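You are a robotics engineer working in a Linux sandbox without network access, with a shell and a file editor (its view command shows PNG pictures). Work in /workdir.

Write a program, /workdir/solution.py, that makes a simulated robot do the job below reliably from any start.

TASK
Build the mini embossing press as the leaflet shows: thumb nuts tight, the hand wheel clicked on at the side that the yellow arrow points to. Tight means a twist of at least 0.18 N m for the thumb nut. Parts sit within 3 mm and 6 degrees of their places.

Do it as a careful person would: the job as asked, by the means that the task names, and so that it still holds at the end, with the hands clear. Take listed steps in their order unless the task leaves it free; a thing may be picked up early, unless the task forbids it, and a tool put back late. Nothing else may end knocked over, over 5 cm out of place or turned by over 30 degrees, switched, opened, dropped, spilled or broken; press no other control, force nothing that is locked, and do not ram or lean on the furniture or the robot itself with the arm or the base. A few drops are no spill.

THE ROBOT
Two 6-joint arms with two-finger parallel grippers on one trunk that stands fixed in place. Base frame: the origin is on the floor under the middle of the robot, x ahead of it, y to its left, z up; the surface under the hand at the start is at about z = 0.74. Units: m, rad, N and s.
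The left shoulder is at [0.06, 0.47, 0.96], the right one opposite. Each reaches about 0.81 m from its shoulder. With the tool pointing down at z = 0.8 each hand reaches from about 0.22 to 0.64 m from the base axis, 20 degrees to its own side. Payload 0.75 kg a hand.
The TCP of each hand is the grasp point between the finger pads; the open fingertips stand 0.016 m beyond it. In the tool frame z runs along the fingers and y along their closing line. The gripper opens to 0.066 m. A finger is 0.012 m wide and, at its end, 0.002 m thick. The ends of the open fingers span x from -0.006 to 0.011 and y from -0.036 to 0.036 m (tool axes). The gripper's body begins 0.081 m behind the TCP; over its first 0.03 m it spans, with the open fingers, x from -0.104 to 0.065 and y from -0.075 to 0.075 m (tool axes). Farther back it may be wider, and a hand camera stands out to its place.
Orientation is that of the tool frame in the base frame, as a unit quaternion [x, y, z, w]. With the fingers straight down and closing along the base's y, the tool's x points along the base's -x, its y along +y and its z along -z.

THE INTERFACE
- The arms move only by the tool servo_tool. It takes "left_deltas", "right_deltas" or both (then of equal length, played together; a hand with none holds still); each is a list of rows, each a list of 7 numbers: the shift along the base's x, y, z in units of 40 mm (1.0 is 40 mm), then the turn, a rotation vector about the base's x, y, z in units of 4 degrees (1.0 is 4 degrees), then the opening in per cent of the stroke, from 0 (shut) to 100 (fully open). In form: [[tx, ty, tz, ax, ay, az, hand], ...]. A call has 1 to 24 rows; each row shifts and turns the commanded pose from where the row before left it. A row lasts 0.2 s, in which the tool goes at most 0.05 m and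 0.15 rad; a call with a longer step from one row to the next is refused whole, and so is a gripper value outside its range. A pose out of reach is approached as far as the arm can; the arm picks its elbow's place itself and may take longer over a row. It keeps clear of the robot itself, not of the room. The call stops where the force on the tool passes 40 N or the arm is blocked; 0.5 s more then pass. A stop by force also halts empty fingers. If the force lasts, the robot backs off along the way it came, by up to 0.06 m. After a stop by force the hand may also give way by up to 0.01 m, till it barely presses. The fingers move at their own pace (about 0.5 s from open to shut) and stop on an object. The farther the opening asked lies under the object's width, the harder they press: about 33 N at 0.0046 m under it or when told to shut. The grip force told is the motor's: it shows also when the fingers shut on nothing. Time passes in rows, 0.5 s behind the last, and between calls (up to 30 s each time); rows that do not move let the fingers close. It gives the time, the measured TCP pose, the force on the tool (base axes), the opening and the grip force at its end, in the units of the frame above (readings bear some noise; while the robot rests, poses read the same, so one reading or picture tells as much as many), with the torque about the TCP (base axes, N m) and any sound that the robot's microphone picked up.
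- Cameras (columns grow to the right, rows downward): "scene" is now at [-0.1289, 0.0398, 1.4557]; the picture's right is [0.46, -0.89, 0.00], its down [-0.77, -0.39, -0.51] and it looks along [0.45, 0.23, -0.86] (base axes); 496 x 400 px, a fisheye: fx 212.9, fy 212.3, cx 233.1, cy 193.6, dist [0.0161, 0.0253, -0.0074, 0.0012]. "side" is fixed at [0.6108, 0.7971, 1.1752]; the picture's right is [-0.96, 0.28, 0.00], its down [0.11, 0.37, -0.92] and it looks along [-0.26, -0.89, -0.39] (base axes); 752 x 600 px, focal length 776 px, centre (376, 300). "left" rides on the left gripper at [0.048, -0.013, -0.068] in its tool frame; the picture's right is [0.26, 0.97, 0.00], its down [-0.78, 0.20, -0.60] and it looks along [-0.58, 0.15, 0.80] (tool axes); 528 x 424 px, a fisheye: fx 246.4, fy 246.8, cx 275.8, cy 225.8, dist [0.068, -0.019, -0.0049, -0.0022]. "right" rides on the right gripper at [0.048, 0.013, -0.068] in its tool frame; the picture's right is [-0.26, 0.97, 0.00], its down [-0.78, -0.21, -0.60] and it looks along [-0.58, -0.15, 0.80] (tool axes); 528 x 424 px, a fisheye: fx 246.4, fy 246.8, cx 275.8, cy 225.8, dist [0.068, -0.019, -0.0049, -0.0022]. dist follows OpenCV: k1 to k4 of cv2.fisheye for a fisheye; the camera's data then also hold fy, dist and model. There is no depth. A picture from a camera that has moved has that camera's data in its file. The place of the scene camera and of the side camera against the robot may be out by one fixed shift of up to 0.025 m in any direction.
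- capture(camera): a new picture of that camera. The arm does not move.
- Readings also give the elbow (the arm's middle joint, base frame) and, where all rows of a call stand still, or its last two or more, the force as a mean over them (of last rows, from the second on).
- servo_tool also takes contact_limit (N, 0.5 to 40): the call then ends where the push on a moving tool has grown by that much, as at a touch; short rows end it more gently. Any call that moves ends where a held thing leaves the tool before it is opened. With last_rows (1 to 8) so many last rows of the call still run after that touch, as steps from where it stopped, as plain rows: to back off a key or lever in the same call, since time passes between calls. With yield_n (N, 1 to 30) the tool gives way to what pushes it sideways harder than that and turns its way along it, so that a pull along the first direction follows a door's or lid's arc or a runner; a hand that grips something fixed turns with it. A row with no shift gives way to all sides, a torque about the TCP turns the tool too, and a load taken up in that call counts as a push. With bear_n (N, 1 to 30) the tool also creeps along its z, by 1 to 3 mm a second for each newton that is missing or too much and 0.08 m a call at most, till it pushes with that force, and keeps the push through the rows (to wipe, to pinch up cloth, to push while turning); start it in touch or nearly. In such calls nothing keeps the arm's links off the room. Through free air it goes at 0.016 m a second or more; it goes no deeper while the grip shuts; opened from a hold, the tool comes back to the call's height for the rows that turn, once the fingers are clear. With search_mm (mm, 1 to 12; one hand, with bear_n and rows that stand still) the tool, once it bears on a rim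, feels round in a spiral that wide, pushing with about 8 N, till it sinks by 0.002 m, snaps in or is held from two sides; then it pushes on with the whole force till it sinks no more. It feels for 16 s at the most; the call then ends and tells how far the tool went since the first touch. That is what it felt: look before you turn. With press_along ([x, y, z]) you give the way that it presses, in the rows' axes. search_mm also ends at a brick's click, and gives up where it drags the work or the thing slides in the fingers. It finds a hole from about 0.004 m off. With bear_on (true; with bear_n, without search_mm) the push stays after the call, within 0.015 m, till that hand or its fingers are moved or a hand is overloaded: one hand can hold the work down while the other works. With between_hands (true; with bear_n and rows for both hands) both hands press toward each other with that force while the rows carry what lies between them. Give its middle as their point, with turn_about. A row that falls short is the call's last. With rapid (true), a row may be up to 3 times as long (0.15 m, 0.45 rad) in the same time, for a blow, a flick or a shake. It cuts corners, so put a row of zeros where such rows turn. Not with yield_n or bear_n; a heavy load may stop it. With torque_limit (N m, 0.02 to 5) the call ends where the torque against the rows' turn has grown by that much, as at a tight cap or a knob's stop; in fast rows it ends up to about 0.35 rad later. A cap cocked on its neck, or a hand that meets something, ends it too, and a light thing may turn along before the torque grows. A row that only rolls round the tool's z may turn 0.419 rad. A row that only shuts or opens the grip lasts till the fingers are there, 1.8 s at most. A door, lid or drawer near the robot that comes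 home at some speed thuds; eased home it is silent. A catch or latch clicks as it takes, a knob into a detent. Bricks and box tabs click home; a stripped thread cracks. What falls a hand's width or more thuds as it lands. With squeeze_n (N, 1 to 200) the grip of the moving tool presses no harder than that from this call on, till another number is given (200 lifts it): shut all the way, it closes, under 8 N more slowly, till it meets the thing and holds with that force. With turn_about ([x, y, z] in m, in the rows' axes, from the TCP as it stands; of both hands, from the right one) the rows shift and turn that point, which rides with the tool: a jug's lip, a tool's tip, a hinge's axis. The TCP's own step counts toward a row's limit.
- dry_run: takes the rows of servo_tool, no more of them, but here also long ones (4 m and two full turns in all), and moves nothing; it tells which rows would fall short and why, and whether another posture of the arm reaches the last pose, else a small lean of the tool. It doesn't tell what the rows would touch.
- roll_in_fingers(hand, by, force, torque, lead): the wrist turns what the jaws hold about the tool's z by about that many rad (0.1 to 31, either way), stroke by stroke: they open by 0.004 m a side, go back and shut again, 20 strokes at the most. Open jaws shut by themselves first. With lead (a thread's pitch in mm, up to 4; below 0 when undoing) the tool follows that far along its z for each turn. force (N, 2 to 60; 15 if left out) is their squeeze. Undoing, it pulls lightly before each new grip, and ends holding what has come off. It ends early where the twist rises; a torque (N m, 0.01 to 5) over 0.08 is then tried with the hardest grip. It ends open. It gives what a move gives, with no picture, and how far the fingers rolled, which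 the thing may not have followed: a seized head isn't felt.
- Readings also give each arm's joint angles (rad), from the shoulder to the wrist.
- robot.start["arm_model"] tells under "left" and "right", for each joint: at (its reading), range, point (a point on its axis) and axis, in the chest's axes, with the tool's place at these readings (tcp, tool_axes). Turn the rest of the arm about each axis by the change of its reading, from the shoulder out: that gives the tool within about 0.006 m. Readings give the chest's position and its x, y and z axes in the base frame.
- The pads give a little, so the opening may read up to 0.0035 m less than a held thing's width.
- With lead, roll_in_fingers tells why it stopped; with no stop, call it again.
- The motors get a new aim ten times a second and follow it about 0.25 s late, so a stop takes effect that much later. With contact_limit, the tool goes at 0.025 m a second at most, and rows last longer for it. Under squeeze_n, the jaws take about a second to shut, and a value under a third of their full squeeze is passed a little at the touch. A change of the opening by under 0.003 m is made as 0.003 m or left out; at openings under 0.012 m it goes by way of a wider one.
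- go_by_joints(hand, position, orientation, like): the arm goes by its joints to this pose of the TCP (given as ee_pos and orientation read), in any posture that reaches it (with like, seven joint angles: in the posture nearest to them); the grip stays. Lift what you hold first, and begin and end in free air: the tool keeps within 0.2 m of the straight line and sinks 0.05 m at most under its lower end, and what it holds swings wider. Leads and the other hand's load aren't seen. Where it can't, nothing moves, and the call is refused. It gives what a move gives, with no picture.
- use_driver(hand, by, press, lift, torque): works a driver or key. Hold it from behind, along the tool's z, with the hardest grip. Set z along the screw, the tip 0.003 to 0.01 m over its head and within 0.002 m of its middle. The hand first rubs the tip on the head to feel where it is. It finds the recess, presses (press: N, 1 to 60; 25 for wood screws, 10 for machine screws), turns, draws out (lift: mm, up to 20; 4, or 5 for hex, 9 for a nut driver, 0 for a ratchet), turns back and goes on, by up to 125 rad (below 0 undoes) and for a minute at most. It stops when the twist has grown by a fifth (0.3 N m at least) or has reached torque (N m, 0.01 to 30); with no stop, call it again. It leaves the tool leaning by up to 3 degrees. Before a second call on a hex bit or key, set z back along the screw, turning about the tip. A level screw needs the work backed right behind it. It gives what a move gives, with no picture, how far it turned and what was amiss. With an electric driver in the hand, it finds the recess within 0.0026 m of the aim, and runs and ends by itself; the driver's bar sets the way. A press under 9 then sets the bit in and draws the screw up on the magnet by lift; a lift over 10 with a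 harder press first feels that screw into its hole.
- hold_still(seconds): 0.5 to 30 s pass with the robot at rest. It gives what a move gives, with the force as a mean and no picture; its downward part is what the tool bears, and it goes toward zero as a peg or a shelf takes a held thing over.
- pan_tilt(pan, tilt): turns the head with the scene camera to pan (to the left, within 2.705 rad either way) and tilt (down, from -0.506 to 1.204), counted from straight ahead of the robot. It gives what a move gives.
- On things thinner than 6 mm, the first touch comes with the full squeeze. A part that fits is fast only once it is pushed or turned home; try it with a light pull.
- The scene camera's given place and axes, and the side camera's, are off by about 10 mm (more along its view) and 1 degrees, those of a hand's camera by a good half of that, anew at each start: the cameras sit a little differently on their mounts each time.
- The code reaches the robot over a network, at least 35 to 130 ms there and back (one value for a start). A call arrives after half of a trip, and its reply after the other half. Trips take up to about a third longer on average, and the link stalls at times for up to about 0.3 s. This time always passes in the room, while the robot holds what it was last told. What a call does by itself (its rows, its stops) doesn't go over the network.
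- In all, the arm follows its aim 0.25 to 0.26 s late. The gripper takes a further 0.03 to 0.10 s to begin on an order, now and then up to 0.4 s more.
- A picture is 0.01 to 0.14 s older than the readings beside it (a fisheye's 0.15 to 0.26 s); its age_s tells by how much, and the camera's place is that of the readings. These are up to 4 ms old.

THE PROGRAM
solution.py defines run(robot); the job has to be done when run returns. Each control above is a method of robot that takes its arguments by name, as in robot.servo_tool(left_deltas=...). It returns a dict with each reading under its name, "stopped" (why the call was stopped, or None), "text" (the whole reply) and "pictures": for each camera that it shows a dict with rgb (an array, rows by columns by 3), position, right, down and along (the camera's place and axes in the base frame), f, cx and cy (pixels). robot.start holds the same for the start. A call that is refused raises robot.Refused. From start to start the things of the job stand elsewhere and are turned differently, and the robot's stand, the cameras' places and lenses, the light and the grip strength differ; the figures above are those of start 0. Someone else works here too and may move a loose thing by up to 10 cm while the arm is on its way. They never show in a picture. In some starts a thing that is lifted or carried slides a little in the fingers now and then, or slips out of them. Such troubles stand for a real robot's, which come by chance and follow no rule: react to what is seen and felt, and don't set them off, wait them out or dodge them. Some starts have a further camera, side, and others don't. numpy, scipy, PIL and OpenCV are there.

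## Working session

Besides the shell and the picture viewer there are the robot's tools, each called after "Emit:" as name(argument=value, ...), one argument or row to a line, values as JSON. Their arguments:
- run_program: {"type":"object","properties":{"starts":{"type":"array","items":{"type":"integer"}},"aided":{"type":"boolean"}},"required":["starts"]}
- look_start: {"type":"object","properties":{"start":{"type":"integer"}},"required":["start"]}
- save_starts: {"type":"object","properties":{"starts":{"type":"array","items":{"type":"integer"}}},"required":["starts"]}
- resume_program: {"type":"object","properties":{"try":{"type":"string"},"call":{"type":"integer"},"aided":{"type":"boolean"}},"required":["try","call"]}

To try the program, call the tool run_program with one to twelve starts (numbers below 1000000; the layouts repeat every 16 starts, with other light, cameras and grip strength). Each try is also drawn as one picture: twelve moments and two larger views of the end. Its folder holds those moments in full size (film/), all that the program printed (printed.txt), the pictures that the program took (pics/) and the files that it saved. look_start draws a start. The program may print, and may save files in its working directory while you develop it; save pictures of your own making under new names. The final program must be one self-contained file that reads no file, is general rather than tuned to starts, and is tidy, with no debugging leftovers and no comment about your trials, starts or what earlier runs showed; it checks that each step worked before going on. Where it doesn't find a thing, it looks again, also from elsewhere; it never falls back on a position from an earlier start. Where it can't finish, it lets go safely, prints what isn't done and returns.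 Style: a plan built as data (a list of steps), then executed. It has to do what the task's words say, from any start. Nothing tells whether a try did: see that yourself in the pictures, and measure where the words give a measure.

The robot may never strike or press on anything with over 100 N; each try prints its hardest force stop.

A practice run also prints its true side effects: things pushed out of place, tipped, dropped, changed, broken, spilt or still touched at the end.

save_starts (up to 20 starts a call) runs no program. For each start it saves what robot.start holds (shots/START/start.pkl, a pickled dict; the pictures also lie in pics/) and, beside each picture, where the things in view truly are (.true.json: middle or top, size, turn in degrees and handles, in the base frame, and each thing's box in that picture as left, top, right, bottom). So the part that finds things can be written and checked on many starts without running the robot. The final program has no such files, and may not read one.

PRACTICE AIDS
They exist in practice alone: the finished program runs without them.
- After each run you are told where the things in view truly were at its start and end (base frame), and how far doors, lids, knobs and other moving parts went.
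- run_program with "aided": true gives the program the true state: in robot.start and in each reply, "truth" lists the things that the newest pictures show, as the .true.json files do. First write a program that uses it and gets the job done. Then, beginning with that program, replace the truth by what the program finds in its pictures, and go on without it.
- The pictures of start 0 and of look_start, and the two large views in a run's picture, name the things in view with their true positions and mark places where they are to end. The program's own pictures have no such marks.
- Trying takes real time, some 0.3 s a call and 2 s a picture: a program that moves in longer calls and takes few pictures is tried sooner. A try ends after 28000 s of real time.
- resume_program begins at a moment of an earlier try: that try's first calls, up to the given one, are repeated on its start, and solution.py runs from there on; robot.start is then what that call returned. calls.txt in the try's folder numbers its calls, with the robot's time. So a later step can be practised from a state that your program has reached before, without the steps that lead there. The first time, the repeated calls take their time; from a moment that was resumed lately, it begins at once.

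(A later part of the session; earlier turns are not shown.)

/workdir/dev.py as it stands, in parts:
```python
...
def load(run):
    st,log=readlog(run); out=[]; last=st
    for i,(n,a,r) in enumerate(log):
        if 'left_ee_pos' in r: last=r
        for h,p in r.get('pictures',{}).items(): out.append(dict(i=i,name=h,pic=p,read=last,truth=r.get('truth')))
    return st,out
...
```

Emit:
run_program(
  starts=[20001,20006,20009,20011,20000,20002,20005,20007,20010,20013,20014,20015],
)

```text
start 20001: the program ran to its end; ended at 2051 s after 946 calls; force stops 0; side effects: none; picture: runs/027_start20001/film.png
truly, at the start (base frame, m): side frame middle [0.535, 0.205, 0.788], turned -90.0 degrees; bearing block middle [0.294, 0.089, 0.761], turned 90.0 degrees; feed bed middle [0.51, 0.399, 0.766], turned -25.0 degrees; side frame middle [0.535, 0.263, 0.788], turned -90.0 degrees; bearing block middle [0.559, 0.319, 0.761], turned -81.0 degrees; feed bed middle [0.514, -0.199, 0.766], turned 25.0 degrees; rubber roller middle [0.349, 0.275, 0.765], turned 4.0 degrees; steel roller middle [0.349, -0.116, 0.765], turned 4.0 degrees; top bridge middle [0.535, -0.08, 0.774], turned -90.0 degrees; thumb nut middle [0.393, 0.214, 0.756], turned 82.0 degrees; thumb nut middle [0.34, 0.045, 0.756], turned -90.0 degrees; thumb nut middle [0.447, -0.054, 0.756], turned 149.0 degrees; thumb nut middle [0.436, -0.138, 0.756], turned 165.0 degrees; hand wheel middle [0.425, -0.189, 0.775], turned 14.0 degrees; grey project board middle [0.45, 0.08, 0.753], turned -90.0 degrees; press base middle [0.485, 0.08, 0.805], turned -90.0 degrees
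truly, at the end (base frame, m): side frame middle [0.417, 0.154, 0.804], turned -93.0 degrees; bearing block middle [0.412, 0.056, 0.803], turned 87.0 degrees; feed bed middle [0.463, 0.103, 0.782], turned -93.0 degrees; side frame middle [0.412, 0.057, 0.804], turned -93.0 degrees; bearing block middle [0.417, 0.154, 0.803], turned 87.0 degrees; feed bed middle [0.366, 0.108, 0.782], turned -93.0 degrees; rubber roller middle [0.415, 0.106, 0.785], turned 176.0 degrees; steel roller middle [0.414, 0.096, 0.822], turned 12.0 degrees; top bridge middle [0.415, 0.106, 0.851], turned -93.0 degrees; thumb nut middle [0.39, 0.155, 0.86], turned -151.0 degrees; thumb nut middle [0.386, 0.059, 0.86], turned 74.0 degrees; thumb nut middle [0.444, 0.152, 0.86], turned 160.0 degrees; thumb nut middle [0.439, 0.056, 0.86], turned 83.0 degrees; hand wheel middle [0.41, 0.029, 0.822], turned -3.0 degrees; press base middle [0.415, 0.105, 0.805], turned -93.0 degrees; grey project board middle [0.45, 0.08, 0.753], turned -90.0 degrees
Setback (slide home the bed at (49, 0, 0)): stopped in row 6 (left hand): the held thing left the tool; the commanded pose is now the measured one.
The press is built: all parts are seated, the nuts are tight and the wheel has clicked on.

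start 20006: the program ran to its end; ended at 1919 s after 869 calls; force stops 0; side effects: none; picture: runs/027_start20006/film.png
truly, at the start (base frame, m): side frame middle [0.535, 0.155, 0.788], turned -90.0 degrees; bearing block middle [0.627, 0.043, 0.753], turned 98.0 degrees; feed bed middle [0.625, 0.263, 0.764], turned -89.0 degrees; side frame middle [0.535, 0.213, 0.788], turned -90.0 degrees; bearing block middle [0.468, 0.323, 0.761], turned -103.0 degrees; feed bed middle [0.547, -0.324, 0.763], turned -126.0 degrees; rubber roller middle [0.349, 0.225, 0.765], turned 4.0 degrees; steel roller middle [0.349, -0.166, 0.765], turned 4.0 degrees; top bridge middle [0.544, -0.201, 0.771], turned -178.0 degrees; thumb nut middle [0.297, 0.12, 0.756], turned 70.0 degrees; thumb nut middle [0.313, 0.01, 0.756], turned -32.0 degrees; thumb nut middle [0.459, -0.084, 0.756], turned -173.0 degrees; thumb nut middle [0.405, -0.134, 0.756], turned 139.0 degrees; hand wheel middle [0.425, -0.239, 0.775], turned 15.0 degrees; grey project board middle [0.45, 0.03, 0.753], turned -90.0 degrees; press base middle [0.485, 0.03, 0.805], turned -90.0 degrees
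truly, at the end (base frame, m): side frame middle [0.378, 0.042, 0.804], turned -91.0 degrees; bearing block middle [0.378, 0.042, 0.803], turned -91.0 degrees; feed bed middle [0.328, -0.006, 0.782], turned -91.0 degrees; side frame middle [0.377, -0.055, 0.804], turned -91.0 degrees; bearing block middle [0.377, -0.056, 0.803], turned 89.0 degrees; feed bed middle [0.427, -0.008, 0.782], turned -91.0 degrees; rubber roller middle [0.377, -0.007, 0.785], turned 1.0 degrees; steel roller middle [0.378, -0.016, 0.822], turned -1.0 degrees; top bridge middle [0.378, -0.006, 0.851], turned 89.0 degrees; thumb nut middle [0.352, 0.042, 0.86], turned 65.0 degrees; thumb nut middle [0.406, 0.041, 0.86], turned 135.0 degrees; thumb nut middle [0.35, -0.054, 0.86], turned 70.0 degrees; thumb nut middle [0.404, -0.055, 0.86], turned -26.0 degrees; hand wheel middle [0.377, -0.083, 0.822], turned 178.0 degrees; grey project board middle [0.45, 0.03, 0.753], turned -90.0 degrees; press base middle [0.378, -0.007, 0.805], turned -91.0 degrees
The press is built: all parts are seated, the nuts are tight and the wheel has clicked on.

start 20009: the program ran to its end; ended at 2025 s after 926 calls; force stops 0; side effects: none; picture: runs/027_start20009/film.png
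truly, at the start (base frame, m): side frame middle [0.535, 0.155, 0.788], turned -90.0 degrees; bearing block middle [0.323, -0.046, 0.761], turned -135.0 degrees; feed bed middle [0.432, 0.274, 0.766], turned 154.0 degrees; side frame middle [0.535, 0.213, 0.788], turned -90.0 degrees; bearing block middle [0.298, 0.108, 0.761], turned -29.0 degrees; feed bed middle [0.497, -0.337, 0.757], turned -12.0 degrees; rubber roller middle [0.349, 0.225, 0.765], turned 4.0 degrees; steel roller middle [0.349, -0.165, 0.765], turned 4.0 degrees; top bridge middle [0.545, -0.176, 0.773], turned 101.0 degrees; thumb nut middle [0.347, 0.139, 0.756], turned -63.0 degrees; thumb nut middle [0.321, 0.01, 0.756], turned 2.0 degrees; thumb nut middle [0.435, -0.095, 0.756], turned -90.0 degrees; thumb nut middle [0.401, -0.169, 0.756], turned -135.0 degrees; hand wheel middle [0.425, -0.239, 0.775], turned 14.0 degrees; grey project board middle [0.45, 0.03, 0.753], turned -90.0 degrees; press base middle [0.485, 0.03, 0.805], turned -90.0 degrees
truly, at the end (base frame, m): side frame middle [0.396, 0.057, 0.804], turned -88.0 degrees; bearing block middle [0.399, -0.041, 0.803], turned 92.0 degrees; feed bed middle [0.349, 0.007, 0.782], turned 92.0 degrees; side frame middle [0.399, -0.04, 0.804], turned -88.0 degrees; bearing block middle [0.396, 0.057, 0.803], turned 92.0 degrees; feed bed middle [0.446, 0.01, 0.782], turned -88.0 degrees; rubber roller middle [0.397, 0.009, 0.785], turned -180.0 degrees; steel roller middle [0.398, -0.001, 0.822], turned 2.0 degrees; top bridge middle [0.398, 0.009, 0.851], turned 91.0 degrees; thumb nut middle [0.37, 0.056, 0.86], turned -100.0 degrees; thumb nut middle [0.424, 0.057, 0.86], turned -174.0 degrees; thumb nut middle [0.426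, -0.039, 0.86], turned 109.0 degrees; thumb nut middle [0.372, -0.04, 0.86], turned -86.0 degrees; hand wheel middle [0.4, -0.068, 0.822], turned 6.0 degrees; press base middle [0.398, 0.009, 0.805], turned -88.0 degrees
Setback (slide home the bed at (49, 0, 0)): the bed is not where it should be.
Setback (slide home the bed at (49, 0, 0)): the bed has been moved.
The press is built: all parts are seated, the nuts are tight and the wheel has clicked on.

start 20011: the program ran to its end; ended at 1755 s after 817 calls; force stops 0; side effects: none; picture: runs/027_start20011/film.png
truly, at the start (base frame, m): side frame middle [0.485, 0.005, 0.788], turned -90.0 degrees; bearing block middle [0.342, 0.09, 0.761], turned 109.0 degrees; feed bed middle [0.417, 0.202, 0.766], turned 26.0 degrees; side frame middle [0.485, 0.063, 0.788], turned -90.0 degrees; bearing block middle [0.491, 0.206, 0.761], turned -161.0 degrees; feed bed middle [0.536, -0.412, 0.766], turned -49.0 degrees; rubber roller middle [0.299, 0.075, 0.765], turned 4.0 degrees; steel roller middle [0.299, -0.316, 0.765], turned 4.0 degrees; top bridge middle [0.485, -0.28, 0.774], turned -90.0 degrees; thumb nut middle [0.296, -0.064, 0.756], turned 51.0 degrees; thumb nut middle [0.279, -0.206, 0.756], turned -75.0 degrees; thumb nut middle [0.36, -0.282, 0.756], turned -166.0 degrees; thumb nut middle [0.418, -0.326, 0.756], turned 79.0 degrees; hand wheel middle [0.375, -0.389, 0.775], turned 14.0 degrees; press base middle [0.435, -0.12, 0.805], turned -90.0 degrees; grey project board middle [0.4, -0.12, 0.753], turned -90.0 degrees
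truly, at the end (base frame, m): side frame middle [0.416, -0.176, 0.804], turned -92.0 degrees; bearing block middle [0.416, -0.177, 0.803], turned 88.0 degrees; feed bed middle [0.369, -0.127, 0.782], turned -92.0 degrees; side frame middle [0.42, -0.079, 0.804], turned -92.0 degrees; bearing block middle [0.42, -0.079, 0.803], turned 88.0 degrees; feed bed middle [0.467, -0.13, 0.782], turned 88.0 degrees; rubber roller middle [0.418, -0.128, 0.785], turned 177.0 degrees; steel roller middle [0.418, -0.137, 0.822], turned 177.0 degrees; top bridge middle [0.418, -0.128, 0.851], turned 88.0 degrees; thumb nut middle [0.444, -0.177, 0.86], turned 75.0 degrees; thumb nut middle [0.39, -0.175, 0.86], turned -44.0 degrees; thumb nut middle [0.447, -0.081, 0.86], turned -133.0 degrees; thumb nut middle [0.393, -0.079, 0.86], turned 94.0 degrees; hand wheel middle [0.416, -0.204, 0.822], turned 178.0 degrees; press base middle [0.419, -0.128, 0.805], turned -92.0 degrees; grey project board middle [0.4, -0.12, 0.753], turned -90.0 degrees
The press is built: all parts are seated, the nuts are tight and the wheel has clicked on.

start 20000: the program ran to its end; ended at 1899 s after 887 calls; force stops 0; side effects: none; picture: runs/027_start20000/film.png
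truly, at the start (base frame, m): side frame middle [0.535, 0.155, 0.788], turned -90.0 degrees; bearing block middle [0.461, 0.317, 0.761], turned 95.0 degrees; feed bed middle [0.622, 0.308, 0.764], turned 84.0 degrees; side frame middle [0.535, 0.213, 0.788], turned -90.0 degrees; bearing block middle [0.6, 0.108, 0.761], turned -11.0 degrees; feed bed middle [0.581, -0.26, 0.766], turned -155.0 degrees; rubber roller middle [0.349, 0.225, 0.765], turned 4.0 degrees; steel roller middle [0.349, -0.166, 0.765], turned 4.0 degrees; top bridge middle [0.551, -0.118, 0.774], turned -155.0 degrees; thumb nut middle [0.292, 0.07, 0.756], turned -156.0 degrees; thumb nut middle [0.306, -0.012, 0.756], turned -18.0 degrees; thumb nut middle [0.435, -0.095, 0.756], turned -90.0 degrees; thumb nut middle [0.443, -0.148, 0.756], turned -143.0 degrees; hand wheel middle [0.425, -0.239, 0.775], turned 15.0 degrees; grey project board middle [0.45, 0.03, 0.753], turned -90.0 degrees; press base middle [0.485, 0.03, 0.805], turned -90.0 degrees
truly, at the end (base frame, m): side frame middle [0.384, 0.054, 0.804], turned -91.0 degrees; bearing block middle [0.383, -0.043, 0.803], turned -91.0 degrees; feed bed middle [0.335, 0.007, 0.782], turned 89.0 degrees; side frame middle [0.382, -0.043, 0.804], turned -91.0 degrees; bearing block middle [0.384, 0.054, 0.803], turned 89.0 degrees; feed bed middle [0.432, 0.004, 0.782], turned -91.0 degrees; rubber roller middle [0.383, 0.005, 0.785], turned 172.0 degrees; steel roller middle [0.383, -0.004, 0.822], turned -1.0 degrees; top bridge middle [0.383, 0.005, 0.851], turned -91.0 degrees; thumb nut middle [0.357, 0.054, 0.86], turned 119.0 degrees; thumb nut middle [0.41, -0.043, 0.86], turned 61.0 degrees; thumb nut middle [0.411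, 0.053, 0.86], turned 153.0 degrees; thumb nut middle [0.356, -0.042, 0.86], turned -137.0 degrees; hand wheel middle [0.381, -0.071, 0.822], turned 178.0 degrees; press base middle [0.384, 0.006, 0.805], turned -91.0 degrees
The press is built: all parts are seated, the nuts are tight and the wheel has clicked on.

start 20002: the program ran to its end; ended at 2406 s after 1096 calls; force stops 0; side effects: none; picture: runs/027_start20002/film.png
truly, at the start (base frame, m): side frame middle [0.585, 0.055, 0.788], turned -90.0 degrees; bearing block middle [0.472, 0.208, 0.761], turned 120.0 degrees; feed bed middle [0.606, 0.208, 0.766], turned -113.0 degrees; side frame middle [0.585, 0.113, 0.788], turned -90.0 degrees; bearing block middle [0.375, -0.035, 0.761], turned -78.0 degrees; feed bed middle [0.552, -0.38, 0.766], turned 6.0 degrees; rubber roller middle [0.399, 0.125, 0.765], turned 4.0 degrees; steel roller middle [0.399, -0.265, 0.765], turned 4.0 degrees; top bridge middle [0.611, -0.284, 0.771], turned -1.0 degrees; thumb nut middle [0.42, 0.04, 0.756], turned 0.0 degrees; thumb nut middle [0.39, -0.105, 0.756], turned -90.0 degrees; thumb nut middle [0.506, -0.243, 0.756], turned -23.0 degrees; thumb nut middle [0.454, -0.263, 0.756], turned -170.0 degrees; hand wheel middle [0.475, -0.339, 0.775], turned 15.0 degrees; grey project board middle [0.5, -0.07, 0.753], turned -90.0 degrees; press base middle [0.535, -0.07, 0.805], turned -90.0 degrees
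truly, at the end (base frame, m): side frame middle [0.434, -0.067, 0.804], turned -92.0 degrees; bearing block middle [0.429, -0.164, 0.803], turned 88.0 degrees; feed bed middle [0.383, -0.114, 0.782], turned -92.0 degrees; side frame middle [0.429, -0.164, 0.804], turned -92.0 degrees; bearing block middle [0.434, -0.066, 0.803], turned -92.0 degrees; feed bed middle [0.48, -0.118, 0.782], turned 88.0 degrees; rubber roller middle [0.432, -0.115, 0.785], turned 177.0 degrees; steel roller middle [0.432, -0.124, 0.822], turned 176.0 degrees; top bridge middle [0.431, -0.116, 0.851], turned 88.0 degrees; thumb nut middle [0.461, -0.069, 0.86], turned -45.0 degrees; thumb nut middle [0.457, -0.165, 0.86], turned 136.0 degrees; thumb nut middle [0.403, -0.162, 0.86], turned 126.0 degrees; thumb nut middle [0.407, -0.066, 0.86], turned 88.0 degrees; hand wheel middle [0.429, -0.192, 0.822], turned 177.0 degrees; press base middle [0.432, -0.115, 0.805], turned -92.0 degrees; grey project board middle [0.5, -0.07, 0.753], turned -90.0 degrees
Setback (slide home the bed at (-49, 0, 0)): the bed is not where it should be.
Setback (slide home the block at (0, -48, 38.2)): the block is not where it should be.
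Setback (slide home the bridge at (0, 0, 78)): stopped in row 11 (right hand): the held thing left the tool; the commanded pose is now the measured one.
The press is built: all parts are seated, the nuts are tight and the wheel has clicked on.

start 20005: the program ran to its end; ended at 2857 s after 1374 calls; force stops 0; side effects: none; picture: runs/027_start20005/film.png
truly, at the start (base frame, m): side frame middle [0.585, 0.205, 0.788], turned -90.0 degrees; bearing block middle [0.513, 0.437, 0.752], turned 97.0 degrees; feed bed middle [0.604, 0.321, 0.766], turned 96.0 degrees; side frame middle [0.585, 0.263, 0.788], turned -90.0 degrees; bearing block middle [0.456, 0.341, 0.761], turned 75.0 degrees; feed bed middle [0.622, -0.22, 0.766], turned 25.0 degrees; rubber roller middle [0.399, 0.275, 0.765], turned 4.0 degrees; steel roller middle [0.399, -0.116, 0.765], turned 4.0 degrees; top bridge middle [0.585, -0.08, 0.774], turned -90.0 degrees; thumb nut middle [0.36, 0.134, 0.756], turned -157.0 degrees; thumb nut middle [0.366, 0.019, 0.756], turned 169.0 degrees; thumb nut middle [0.493, -0.029, 0.756], turned -104.0 degrees; thumb nut middle [0.479, -0.137, 0.756], turned 2.0 degrees; hand wheel middle [0.475, -0.189, 0.775], turned 15.0 degrees; grey project board middle [0.5, 0.08, 0.753], turned -90.0 degrees; press base middle [0.535, 0.08, 0.805], turned -90.0 degrees
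truly, at the end (base frame, m): side frame middle [0.432, 0.153, 0.804], turned -88.0 degrees; bearing block middle [0.432, 0.153, 0.803], turned -88.0 degrees; feed bed middle [0.482, 0.106, 0.782], turned -88.0 degrees; side frame middle [0.435, 0.056, 0.804], turned -88.0 degrees; bearing block middle [0.435, 0.056, 0.803], turned -88.0 degrees; feed bed middle [0.385, 0.103, 0.782], turned 92.0 degrees; rubber roller middle [0.433, 0.104, 0.785], turned 5.0 degrees; steel roller middle [0.433, 0.095, 0.822], turned 2.0 degrees; top bridge middle [0.434, 0.105, 0.851], turned -88.0 degrees; thumb nut middle [0.462, 0.057, 0.86], turned -61.0 degrees; thumb nut middle [0.408, 0.055, 0.86], turned 40.0 degrees; thumb nut middle [0.493, -0.03, 0.756], turned -104.0 degrees; thumb nut middle [0.363, -0.019, 0.756], turned -64.0 degrees; hand wheel middle [0.475, -0.19, 0.776], turned -1.0 degrees; press base middle [0.434, 0.104, 0.805], turned -88.0 degrees; grey project board middle [0.5, 0.079, 0.753], turned -90.0 degrees
Setback (slide home the bed at (-49, 0, 0)): stopped in row 6 (right hand): the held thing left the tool; the commanded pose is now the measured one.
Setback (slide home the block at (0, -48, 38.2)): stopped in row 6 (left hand): the held thing left the tool; the commanded pose is now the measured one.
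Setback (slide home the block at (0, -48, 38.2)): the block does not go in.
  r = _umath_linalg.det(a, signature=signature)
Setback (screw on the nut at (27, -48, 95.5)): SVD did not converge.
Setback (screw on the nut at (27, -48, 95.5)): no clear way for the left arm.
Setback (screw on the nut at (27, -48, 95.5)): no clear way for the left arm.
Setback (screw on the nut at (27, -48, 95.5)): no clear way for the left arm.
Setback (screw on the nut at (27, -48, 95.5)): no clear way for the left arm.
Stopped: no clear way for the left arm.
Not done: screw on the nut at (27, -48, 95.5); screw on the nut at (-27, 48, 95.5); screw on the nut at (27, 48, 95.5); tighten the nut at (-27, -48, 95.5); tighten the nut at (27, 48, 95.5); tighten the nut at (27, -48, 95.5); tighten the nut at (-27, 48, 95.5); click on the wheel at (0, -63, 57); withdraw the hands

start 20007: the program ran to its end; ended at 2052 s after 884 calls; force stops 0; side effects: none; picture: runs/027_start20007/film.png
truly, at the start (base frame, m): side frame middle [0.535, 0.155, 0.788], turned -90.0 degrees; bearing block middle [0.512, 0.292, 0.761], turned -71.0 degrees; feed bed middle [0.572, 0.3, 0.766], turned -82.0 degrees; side frame middle [0.535, 0.213, 0.788], turned -90.0 degrees; bearing block middle [0.527, 0.39, 0.75], turned 4.0 degrees; feed bed middle [0.515, -0.284, 0.766], turned 85.0 degrees; rubber roller middle [0.349, 0.225, 0.765], turned 4.0 degrees; steel roller middle [0.349, -0.166, 0.765], turned 4.0 degrees; top bridge middle [0.603, -0.156, 0.769], turned -93.0 degrees; thumb nut middle [0.304, 0.015, 0.756], turned -112.0 degrees; thumb nut middle [0.33, -0.056, 0.756], turned 32.0 degrees; thumb nut middle [0.435, -0.095, 0.756], turned -90.0 degrees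; thumb nut middle [0.414, -0.145, 0.756], turned -14.0 degrees; hand wheel middle [0.425, -0.239, 0.775], turned 15.0 degrees; grey project board middle [0.45, 0.03, 0.753], turned -90.0 degrees; press base middle [0.485, 0.03, 0.805], turned -90.0 degrees
truly, at the end (base frame, m): side frame middle [0.382, 0.06, 0.804], turned -89.0 degrees; bearing block middle [0.383, -0.038, 0.803], turned -89.0 degrees; feed bed middle [0.431, 0.012, 0.782], turned -89.0 degrees; side frame middle [0.383, -0.037, 0.804], turned -89.0 degrees; bearing block middle [0.381, 0.06, 0.803], turned -89.0 degrees; feed bed middle [0.333, 0.011, 0.782], turned 91.0 degrees; rubber roller middle [0.382, 0.011, 0.785], turned 6.0 degrees; steel roller middle [0.383, 0.002, 0.822], turned 1.0 degrees; top bridge middle [0.383, 0.011, 0.851], turned -89.0 degrees; thumb nut middle [0.355, 0.059, 0.86], turned -115.0 degrees; thumb nut middle [0.41, -0.037, 0.86], turned 153.0 degrees; thumb nut middle [0.409, 0.059, 0.86], turned -165.0 degrees; thumb nut middle [0.356, -0.037, 0.86], turned 15.0 degrees; hand wheel middle [0.384, -0.065, 0.822], turned 18.0 degrees; press base middle [0.382, 0.011, 0.805], turned -89.0 degrees; grey project board middle [0.45, 0.03, 0.753], turned -90.0 degrees
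The press is built: all parts are seated, the nuts are tight and the wheel has clicked on.

start 20010: the program ran to its end; ended at 2257 s after 1008 calls; force stops 0; side effects: none; picture: runs/027_start20010/film.png
truly, at the start (base frame, m): side frame middle [0.485, 0.155, 0.788], turned -90.0 degrees; bearing block middle [0.373, 0.271, 0.761], turned 150.0 degrees; feed bed middle [0.567, 0.332, 0.765], turned 130.0 degrees; side frame middle [0.485, 0.213, 0.788], turned -90.0 degrees; bearing block middle [0.556, 0.18, 0.761], turned -151.0 degrees; feed bed middle [0.468, -0.307, 0.765], turned -116.0 degrees; rubber roller middle [0.299, 0.225, 0.765], turned 4.0 degrees; steel roller middle [0.299, -0.166, 0.765], turned 4.0 degrees; top bridge middle [0.529, -0.109, 0.772], turned -160.0 degrees; thumb nut middle [0.272, 0.012, 0.756], turned 41.0 degrees; thumb nut middle [0.264, -0.054, 0.756], turned 9.0 degrees; thumb nut middle [0.373, -0.071, 0.756], turned -147.0 degrees; thumb nut middle [0.347, -0.155, 0.756], turned -113.0 degrees; hand wheel middle [0.375, -0.239, 0.775], turned 14.0 degrees; grey project board middle [0.4, 0.03, 0.753], turned -90.0 degrees; press base middle [0.435, 0.03, 0.805], turned -90.0 degrees
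truly, at the end (base frame, m): side frame middle [0.395, -0.038, 0.804], turned -88.0 degrees; bearing block middle [0.395, -0.039, 0.803], turned -88.0 degrees; feed bed middle [0.443, 0.011, 0.782], turned 92.0 degrees; side frame middle [0.392, 0.059, 0.804], turned -88.0 degrees; bearing block middle [0.391, 0.059, 0.803], turned -88.0 degrees; feed bed middle [0.345, 0.008, 0.782], turned 92.0 degrees; rubber roller middle [0.393, 0.011, 0.785], turned -178.0 degrees; steel roller middle [0.394, 0.001, 0.822], turned 2.0 degrees; top bridge middle [0.394, 0.01, 0.851], turned -88.0 degrees; thumb nut middle [0.419, 0.059, 0.86], turned 61.0 degrees; thumb nut middle [0.365, 0.057, 0.86], turned -1.0 degrees; thumb nut middle [0.368, -0.039, 0.86], turned -38.0 degrees; thumb nut middle [0.422, -0.037, 0.86], turned 26.0 degrees; hand wheel middle [0.397, -0.066, 0.822], turned 4.0 degrees; grey project board middle [0.4, 0.03, 0.753], turned -90.0 degrees; press base middle [0.394, 0.01, 0.805], turned -88.0 degrees
Setback (slide home the frame at (0, 48, 0)): the frame is not where it should be on the press.
Setback (slide home the frame at (0, 48, 0)): stopped in row 5 (left hand): the held thing left the tool; the commanded pose is now the measured one.
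The press is built: all parts are seated, the nuts are tight and the wheel has clicked on.

start 20013: the program ran to its end; ended at 2017 s after 902 calls; force stops 0; side effects: none; picture: runs/027_start20013/film.png
truly, at the start (base frame, m): side frame middle [0.535, 0.055, 0.788], turned -90.0 degrees; bearing block middle [0.426, 0.192, 0.761], turned -166.0 degrees; feed bed middle [0.527, 0.243, 0.766], turned 22.0 degrees; side frame middle [0.535, 0.113, 0.788], turned -90.0 degrees; bearing block middle [0.342, -0.049, 0.761], turned -74.0 degrees; feed bed middle [0.464, -0.435, 0.757], turned -80.0 degrees; rubber roller middle [0.349, 0.125, 0.765], turned 4.0 degrees; steel roller middle [0.349, -0.265, 0.765], turned 4.0 degrees; top bridge middle [0.573, -0.22, 0.774], turned 124.0 degrees; thumb nut middle [0.292, 0.042, 0.756], turned 173.0 degrees; thumb nut middle [0.297, -0.115, 0.756], turned 87.0 degrees; thumb nut middle [0.458, -0.213, 0.756], turned 107.0 degrees; thumb nut middle [0.435, -0.255, 0.756], turned -90.0 degrees; hand wheel middle [0.425, -0.339, 0.775], turned 14.0 degrees; press base middle [0.485, -0.07, 0.805], turned -90.0 degrees; grey project board middle [0.45, -0.07, 0.753], turned -90.0 degrees
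truly, at the end (base frame, m): side frame middle [0.381, -0.129, 0.804], turned 89.0 degrees; bearing block middle [0.383, -0.032, 0.803], turned 88.0 degrees; feed bed middle [0.333, -0.079, 0.782], turned 89.0 degrees; side frame middle [0.383, -0.032, 0.804], turned -92.0 degrees; bearing block middle [0.38, -0.13, 0.803], turned -92.0 degrees; feed bed middle [0.431, -0.082, 0.782], turned -91.0 degrees; rubber roller middle [0.382, -0.082, 0.785], turned -1.0 degrees; steel roller middle [0.382, -0.09, 0.822], turned 171.0 degrees; top bridge middle [0.383, -0.08, 0.851], turned 89.0 degrees; thumb nut middle [0.357, -0.032, 0.86], turned 75.0 degrees; thumb nut middle [0.411, -0.033, 0.86], turned 73.0 degrees; thumb nut middle [0.354, -0.128, 0.86], turned -30.0 degrees; thumb nut middle [0.408, -0.129, 0.86], turned -78.0 degrees; hand wheel middle [0.379, -0.158, 0.822], turned 175.0 degrees; press base middle [0.382, -0.081, 0.805], turned -92.0 degrees; grey project board middle [0.45, -0.07, 0.753], turned -90.0 degrees
The press is built: all parts are seated, the nuts are tight and the wheel has clicked on.

start 20014: the program ran to its end; ended at 1846 s after 854 calls; force stops 0; side effects: none; picture: runs/027_start20014/film.png
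truly, at the start (base frame, m): side frame middle [0.535, 0.205, 0.788], turned -90.0 degrees; bearing block middle [0.579, 0.299, 0.761], turned 92.0 degrees; feed bed middle [0.595, 0.396, 0.766], turned 34.0 degrees; side frame middle [0.535, 0.263, 0.788], turned -90.0 degrees; bearing block middle [0.603, 0.009, 0.761], turned 37.0 degrees; feed bed middle [0.444, -0.264, 0.764], turned -40.0 degrees; rubber roller middle [0.349, 0.275, 0.765], turned 4.0 degrees; steel roller middle [0.349, -0.115, 0.765], turned 4.0 degrees; top bridge middle [0.561, -0.09, 0.774], turned 152.0 degrees; thumb nut middle [0.33, 0.085, 0.756], turned -4.0 degrees; thumb nut middle [0.34, 0.045, 0.756], turned -90.0 degrees; thumb nut middle [0.435, -0.045, 0.756], turned -90.0 degrees; thumb nut middle [0.458, -0.13, 0.756], turned 77.0 degrees; hand wheel middle [0.425, -0.189, 0.775], turned 15.0 degrees; grey project board middle [0.45, 0.08, 0.753], turned -90.0 degrees; press base middle [0.485, 0.08, 0.805], turned -90.0 degrees
truly, at the end (base frame, m): side frame middle [0.378, 0.138, 0.804], turned -90.0 degrees; bearing block middle [0.379, 0.04, 0.803], turned -90.0 degrees; feed bed middle [0.427, 0.09, 0.782], turned -90.0 degrees; side frame middle [0.378, 0.041, 0.804], turned -90.0 degrees; bearing block middle [0.378, 0.138, 0.803], turned 90.0 degrees; feed bed middle [0.329, 0.089, 0.782], turned 90.0 degrees; rubber roller middle [0.379, 0.09, 0.785], turned -180.0 degrees; steel roller middle [0.379, 0.08, 0.822], turned 0.0 degrees; top bridge middle [0.379, 0.09, 0.851], turned 90.0 degrees; thumb nut middle [0.405, 0.041, 0.86], turned -102.0 degrees; thumb nut middle [0.351, 0.042, 0.86], turned 139.0 degrees; thumb nut middle [0.406, 0.137, 0.86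], turned 153.0 degrees; thumb nut middle [0.352, 0.138, 0.86], turned 78.0 degrees; hand wheel middle [0.379, 0.013, 0.822], turned 180.0 degrees; press base middle [0.379, 0.089, 0.805], turned -90.0 degrees; grey project board middle [0.448, 0.081, 0.753], turned -90.0 degrees
The press is built: all parts are seated, the nuts are tight and the wheel has clicked on.

start 20015: the program ran to its end; ended at 2373 s after 1056 calls; force stops 2, the hardest at 46 N; side effects: none; picture: runs/027_start20015/film.png
truly, at the start (base frame, m): side frame middle [0.535, 0.005, 0.788], turned -90.0 degrees; bearing block middle [0.416, 0.175, 0.761], turned 20.0 degrees; feed bed middle [0.514, 0.125, 0.766], turned 29.0 degrees; side frame middle [0.535, 0.063, 0.788], turned -90.0 degrees; bearing block middle [0.41, -0.239, 0.761], turned 174.0 degrees; feed bed middle [0.483, -0.478, 0.763], turned -133.0 degrees; rubber roller middle [0.349, 0.075, 0.765], turned 4.0 degrees; steel roller middle [0.349, -0.315, 0.765], turned 4.0 degrees; top bridge middle [0.608, -0.281, 0.767], turned -116.0 degrees; thumb nut middle [0.319, -0.101, 0.756], turned -123.0 degrees; thumb nut middle [0.276, -0.153, 0.752], turned -89.0 degrees; thumb nut middle [0.451, -0.264, 0.756], turned 88.0 degrees; thumb nut middle [0.455, -0.329, 0.756], turned -49.0 degrees; hand wheel middle [0.425, -0.389, 0.775], turned 14.0 degrees; grey project board middle [0.45, -0.12, 0.753], turned -90.0 degrees; press base middle [0.485, -0.12, 0.805], turned -90.0 degrees
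truly, at the end (base frame, m): side frame middle [0.447, -0.186, 0.804], turned -88.0 degrees; bearing block middle [0.443, -0.089, 0.803], turned -88.0 degrees; feed bed middle [0.397, -0.14, 0.782], turned 92.0 degrees; side frame middle [0.444, -0.09, 0.804], turned 92.0 degrees; bearing block middle [0.446, -0.187, 0.803], turned 92.0 degrees; feed bed middle [0.494, -0.136, 0.782], turned -88.0 degrees; rubber roller middle [0.445, -0.138, 0.785], turned 2.0 degrees; steel roller middle [0.445, -0.148, 0.822], turned 8.0 degrees; top bridge middle [0.446, -0.138, 0.851], turned -88.0 degrees; thumb nut middle [0.417, -0.091, 0.86], turned -86.0 degrees; thumb nut middle [0.471, -0.089, 0.86], turned 95.0 degrees; thumb nut middle [0.42, -0.187, 0.86], turned -2.0 degrees; thumb nut middle [0.474, -0.185, 0.86], turned -162.0 degrees; hand wheel middle [0.447, -0.215, 0.822], turned -179.0 degrees; press base middle [0.445, -0.138, 0.805], turned -88.0 degrees; grey project board middle [0.45, -0.119, 0.753], turned -90.0 degrees
Setback (slide home the bed at (-49, 0, 0)): stopped in row 16 (left hand): the held thing left the tool; the commanded pose is now the measured one.
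Setback (slide home the block at (0, 48, 38.2)): stopped in row 11 (left hand): the held thing left the tool; the commanded pose is now the measured one.
Setback (slide home the bridge at (0, 0, 78)): stopped in row 6 (right hand): the held thing left the tool; the commanded pose is now the measured one.
Setback (slide home the bridge at (0, 0, 78)): stopped in row 20 (right hand): the force on the tool passed its limit at 40 N (the readings are from after the stop); the commanded pose is now the measured one.
Setback (screw on the nut at (27, 48, 95.5)): stopped in row 16 (right hand): the force on the tool passed its limit at 46 N (the readings are from after the stop); the commanded pose is now the measured one.
The press is built: all parts are seated, the nuts are tight and the wheel has clicked on.
```

```bash
cd /workdir; ls runs/027_start20005 | head; ls runs/027_start20005/pics | wc -l; cat runs/027_start20005/printed.txt | cut -c1-220; wc -l runs/027_start20005/calls.txt; tail -70 runs/027_start20005/calls.txt | cut -c1-200
```

```text
calls.txt
film
film.png
pics
printed.txt
solution.py
904
Setback (slide home the bed at (-49, 0, 0)): stopped in row 6 (right hand): the held thing left the tool; the commanded pose is now the measured one.
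Setback (slide home the block at (0, -48, 38.2)): stopped in row 6 (left hand): the held thing left the tool; the commanded pose is now the measured one.
Setback (slide home the block at (0, -48, 38.2)): the block does not go in.
numpy/linalg/_linalg.py:2431: RuntimeWarning: invalid value encountered in det
  r = _umath_linalg.det(a, signature=signature)
Setback (screw on the nut at (27, -48, 95.5)): SVD did not converge.
Setback (screw on the nut at (27, -48, 95.5)): no clear way for the left arm.
Setback (screw on the nut at (27, -48, 95.5)): no clear way for the left arm.
Setback (screw on the nut at (27, -48, 95.5)): no clear way for the left arm.
Setback (screw on the nut at (27, -48, 95.5)): no clear way for the left arm.
Stopped: no clear way for the left arm.
Not done: screw on the nut at (27, -48, 95.5); screw on the nut at (-27, 48, 95.5); screw on the nut at (27, 48, 95.5); tighten the nut at (-27, -48, 95.5); tighten the nut at (27, 48, 95.5); tighten the nut at (27, -48,
1374 runs/027_start20005/calls.txt
1305 2670.7 s servo_tool
1306 2670.7 s capture
1307 2674.7 s servo_tool
1308 2677.2 s servo_tool
1309 2684.3 s servo_tool
1310 2686.1 s servo_tool
1311 2690.9 s servo_tool
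1312 2690.9 s capture
1313 2694.8 s servo_tool
1314 2697.5 s servo_tool
1315 2700.2 s servo_tool
1316 2701.8 s servo_tool
1317 2704.9 s servo_tool
1318 2706.3 s servo_tool
1319 2706.3 s capture
1320 2707.6 s servo_tool
1321 2713.9 s servo_tool
1322 2714.9 s servo_tool
1323 2714.9 s capture
1324 2717.6 s servo_tool
1325 2717.7 s capture
1326 2720.2 s servo_tool
1327 2720.2 s capture
1328 2732.0 s servo_tool
1329 2732.1 s capture
1330 2733.7 s servo_tool
1331 2733.8 s capture
1332 2735.6 s servo_tool
1333 2736.8 s servo_tool
1334 2738.5 s servo_tool
1335 2738.6 s capture
1336 2744.3 s servo_tool
1337 2749.7 s servo_tool
1338 2750.6 s servo_tool
1339 2750.7 s capture
1340 2752.5 s servo_tool
1341 2754.3 s servo_tool
1342 2756.0 s servo_tool
1343 2758.0 s servo_tool
1344 2758.0 s capture
1345 2764.2 s servo_tool
1346 2765.4 s servo_tool
1347 2766.6 s servo_tool
1348 2772.8 s servo_tool
1349 2773.7 s servo_tool
1350 2773.8 s capture
1351 2776.2 s servo_tool
1352 2776.3 s capture
1353 2778.8 s servo_tool
1354 2778.8 s capture
1355 2786.1 s servo_tool
1356 2787.3 s servo_tool
1357 2793.4 s servo_tool
1358 2794.4 s servo_tool
1359 2794.4 s capture
1360 2796.9 s servo_tool
1361 2796.9 s capture
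1362 2799.4 s servo_tool
1363 2799.5 s capture
1364 2807.0 s servo_tool
1365 2808.2 s servo_tool
1366 2814.5 s servo_tool
1367 2815.5 s servo_tool
1368 2815.5 s capture
1369 2818.1 s servo_tool
1370 2818.1 s capture
1371 2820.6 s servo_tool
1372 2820.7 s capture
1373 2855.8 s servo_tool
1374 2857.0 s servo_tool
```

View /workdir/runs/027_start20005/film.png

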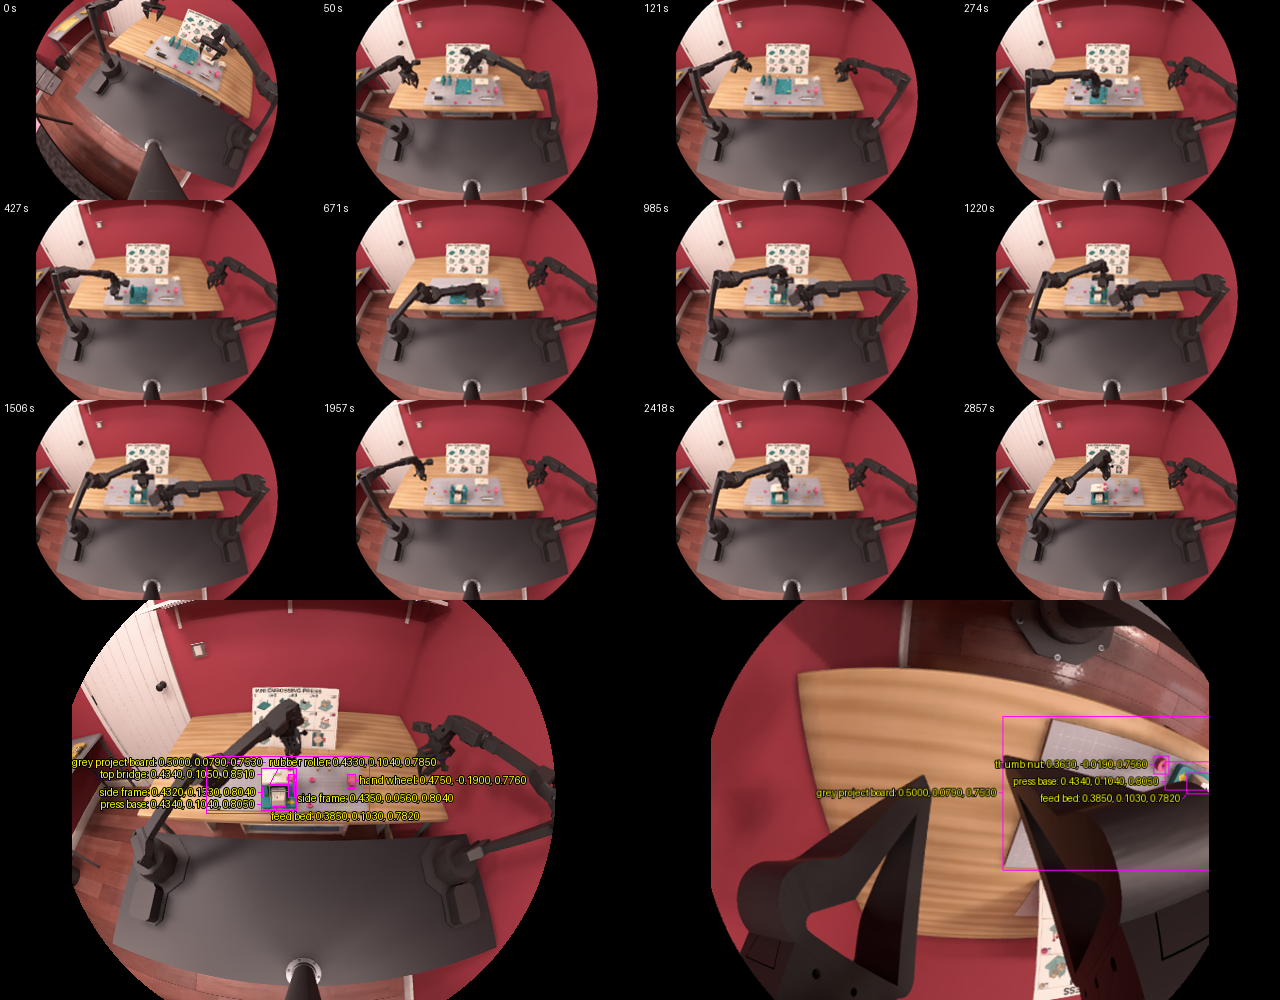

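```bash
cd /workdir; ls runs/027_start20005/pics | tail -4; f=$(ls runs/027_start20005/pics/*.json | tail -1); cat $f; echo; python - <<'EOF'
import glob,json,numpy as np
np.set_printoptions(precision=3,suppress=True,linewidth=200)
calls=[l.split() for l in open('/workdir/runs/027_start20005/calls.txt')]
caps=[c for c in calls if c[3]=='capture']
fs=sorted(glob.glob('/workdir/runs/027_start20005/pics/*.json'))
print(len(caps),len(fs))
for c,f in list(zip(caps[::-1],fs[::-1]))[:75][::-1]:
    d=json.load(open(f)); print(c[0],c[1],f.split('/')[-1],np.array(d['position']),np.array(d['along']))
EOF
```

```text
997_left.json
997_left.png
998_right.json
998_right.png
{"position": [0.26, -0.1061, 0.9557], "right": [-0.9311, -0.2417, -0.2733], "down": [-0.3582, 0.464, 0.8103], "along": [-0.069, 0.8522, -0.5186], "f": 246.4, "cx": 275.8, "cy": 225.8, "fy": 246.8, "dist": [0.068, -0.019, -0.0049, -0.0022], "model": "fisheye", "age_s": 0.196}
448 452
1085 2140.0 772_right.json [ 0.26  -0.106  0.956] [-0.069  0.852 -0.519]
1086 2140.2 774_left.json [0.487 0.079 0.938] [-0.695 -0.171 -0.699]
1090 2150.3 775_right.json [ 0.26  -0.106  0.956] [-0.069  0.852 -0.519]
1091 2150.4 784_left.json [0.484 0.078 0.925] [-0.697 -0.163 -0.699]
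1104 2180.8 785_right.json [ 0.26  -0.106  0.956] [-0.069  0.852 -0.519]
1105 2180.9 789_left.json [0.486 0.078 0.927] [-0.7   -0.17  -0.694]
1109 2194.2 790_right.json [ 0.26  -0.106  0.956] [-0.069  0.852 -0.519]
1111 2195.9 794_left.json [0.487 0.079 0.929] [-0.696 -0.17  -0.697]
1115 2200.8 795_right.json [ 0.26  -0.106  0.956] [-0.069  0.852 -0.519]
1117 2206.1 800_left.json [0.487 0.078 0.933] [-0.703 -0.166 -0.691]
1120 2213.1 801_right.json [ 0.26  -0.106  0.956] [-0.069  0.852 -0.519]
1121 2213.2 806_left.json [0.487 0.077 0.934] [-0.705 -0.166 -0.69 ]
1124 2216.9 807_right.json [ 0.26  -0.106  0.956] [-0.069  0.852 -0.519]
1125 2217.0 812_left.json [0.487 0.077 0.932] [-0.702 -0.161 -0.694]
1129 2227.0 813_right.json [ 0.26  -0.106  0.956] [-0.069  0.852 -0.519]
1130 2227.1 820_left.json [0.488 0.077 0.927] [-0.708 -0.161 -0.688]
1137 2238.5 821_right.json [ 0.26  -0.106  0.956] [-0.069  0.852 -0.519]
1138 2238.7 823_left.json [0.489 0.077 0.936] [-0.702 -0.162 -0.693]
1143 2257.1 824_right.json [ 0.26  -0.106  0.956] [-0.069  0.852 -0.519]
1147 2262.3 830_left.json [0.487 0.078 0.924] [-0.704 -0.161 -0.692]
1152 2268.9 831_right.json [ 0.26  -0.106  0.956] [-0.069  0.852 -0.519]
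1154 2273.7 835_left.json [0.486 0.079 0.93 ] [-0.695 -0.169 -0.699]
1156 2279.3 836_right.json [ 0.26  -0.106  0.956] [-0.069  0.852 -0.519]
1157 2279.5 841_left.json [0.486 0.078 0.93 ] [-0.705 -0.168 -0.689]
1160 2282.9 842_right.json [ 0.26  -0.106  0.956] [-0.069  0.852 -0.519]
1161 2283.1 847_left.json [0.487 0.078 0.932] [-0.703 -0.169 -0.691]
1166 2296.2 848_right.json [ 0.26  -0.106  0.956] [-0.069  0.852 -0.519]
1167 2296.4 853_left.json [0.486 0.078 0.931] [-0.704 -0.169 -0.69 ]
1173 2304.9 854_right.json [ 0.26  -0.106  0.956] [-0.069  0.852 -0.519]
1174 2305.1 860_left.json [0.486 0.078 0.932] [-0.701 -0.168 -0.693]
1178 2320.6 861_right.json [ 0.26  -0.106  0.956] [-0.069  0.852 -0.519]
1183 2327.5 866_left.json [0.485 0.078 0.93 ] [-0.7   -0.17  -0.693]
1189 2335.8 867_right.json [ 0.26  -0.106  0.956] [-0.069  0.852 -0.519]
1191 2341.1 869_left.json [0.486 0.078 0.936] [-0.702 -0.169 -0.692]
1192 2341.4 870_right.json [ 0.26  -0.106  0.956] [-0.069  0.852 -0.519]
1195 2344.9 875_left.json [0.487 0.078 0.926] [-0.703 -0.166 -0.692]
1204 2371.4 876_right.json [ 0.26  -0.106  0.956] [-0.069  0.852 -0.519]
1211 2395.4 880_left.json [0.484 0.08  0.932] [-0.674 -0.174 -0.718]
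1217 2413.8 881_right.json [ 0.26  -0.106  0.956] [-0.069  0.852 -0.519]
1223 2433.0 886_left.json [0.492 0.077 0.93 ] [-0.729 -0.172 -0.662]
1229 2451.6 887_right.json [ 0.26  -0.106  0.956] [-0.069  0.852 -0.519]
1235 2470.2 892_left.json [0.491 0.078 0.926] [-0.73  -0.168 -0.662]
1241 2491.2 893_right.json [ 0.26  -0.106  0.956] [-0.069  0.852 -0.519]
1248 2510.8 897_left.json [0.488 0.079 0.933] [-0.703 -0.179 -0.689]
1251 2516.6 898_right.json [ 0.26  -0.106  0.956] [-0.069  0.852 -0.519]
1254 2520.1 903_left.json [0.492 0.078 0.929] [-0.735 -0.176 -0.654]
1258 2524.9 904_right.json [ 0.26  -0.106  0.956] [-0.069  0.852 -0.519]
1260 2528.8 910_left.json [0.491 0.078 0.93 ] [-0.728 -0.175 -0.663]
1261 2529.0 911_right.json [ 0.26  -0.106  0.956] [-0.069  0.852 -0.519]
1264 2532.3 913_left.json [0.49  0.078 0.933] [-0.728 -0.167 -0.665]
1271 2552.5 914_right.json [ 0.26  -0.106  0.956] [-0.069  0.852 -0.519]
1279 2579.9 923_left.json [0.489 0.078 0.923] [-0.727 -0.165 -0.666]
1285 2599.3 924_right.json [ 0.26  -0.106  0.956] [-0.069  0.852 -0.519]
1291 2619.1 928_left.json [0.488 0.078 0.933] [-0.713 -0.173 -0.68 ]
1299 2647.9 929_right.json [ 0.26  -0.106  0.956] [-0.069  0.852 -0.519]
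1306 2670.7 935_left.json [0.493 0.076 0.933] [-0.729 -0.17  -0.663]
1312 2690.9 936_right.json [ 0.26  -0.106  0.956] [-0.069  0.852 -0.519]
1319 2706.3 942_left.json [0.491 0.077 0.932] [-0.727 -0.166 -0.666]
1323 2714.9 943_right.json [ 0.26  -0.106  0.956] [-0.069  0.852 -0.519]
1325 2717.7 949_left.json [0.491 0.077 0.925] [-0.731 -0.168 -0.661]
1327 2720.2 950_right.json [ 0.26  -0.106  0.956] [-0.069  0.852 -0.519]
1329 2732.1 954_left.json [0.492 0.077 0.933] [-0.728 -0.167 -0.665]
1331 2733.8 955_right.json [ 0.26  -0.106  0.956] [-0.069  0.852 -0.519]
1335 2738.6 964_left.json [0.492 0.076 0.932] [-0.729 -0.165 -0.665]
1339 2750.7 965_right.json [ 0.26  -0.106  0.956] [-0.069  0.852 -0.519]
1344 2758.0 967_left.json [0.491 0.076 0.936] [-0.73  -0.169 -0.662]
1350 2773.8 968_right.json [ 0.26  -0.106  0.956] [-0.069  0.852 -0.519]
1352 2776.3 978_left.json [0.491 0.076 0.924] [-0.726 -0.164 -0.668]
1354 2778.8 979_right.json [ 0.26  -0.106  0.956] [-0.069  0.852 -0.519]
1359 2794.4 983_left.json [0.489 0.078 0.934] [-0.716 -0.172 -0.677]
1361 2796.9 984_right.json [ 0.26  -0.106  0.956] [-0.069  0.852 -0.519]
1363 2799.5 990_left.json [0.492 0.078 0.929] [-0.731 -0.174 -0.66 ]
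1368 2815.5 991_right.json [ 0.26  -0.106  0.956] [-0.069  0.852 -0.519]
1370 2818.1 997_left.json [0.492 0.078 0.931] [-0.735 -0.172 -0.656]
1372 2820.7 998_right.json [ 0.26  -0.106  0.956] [-0.069  0.852 -0.519]
```

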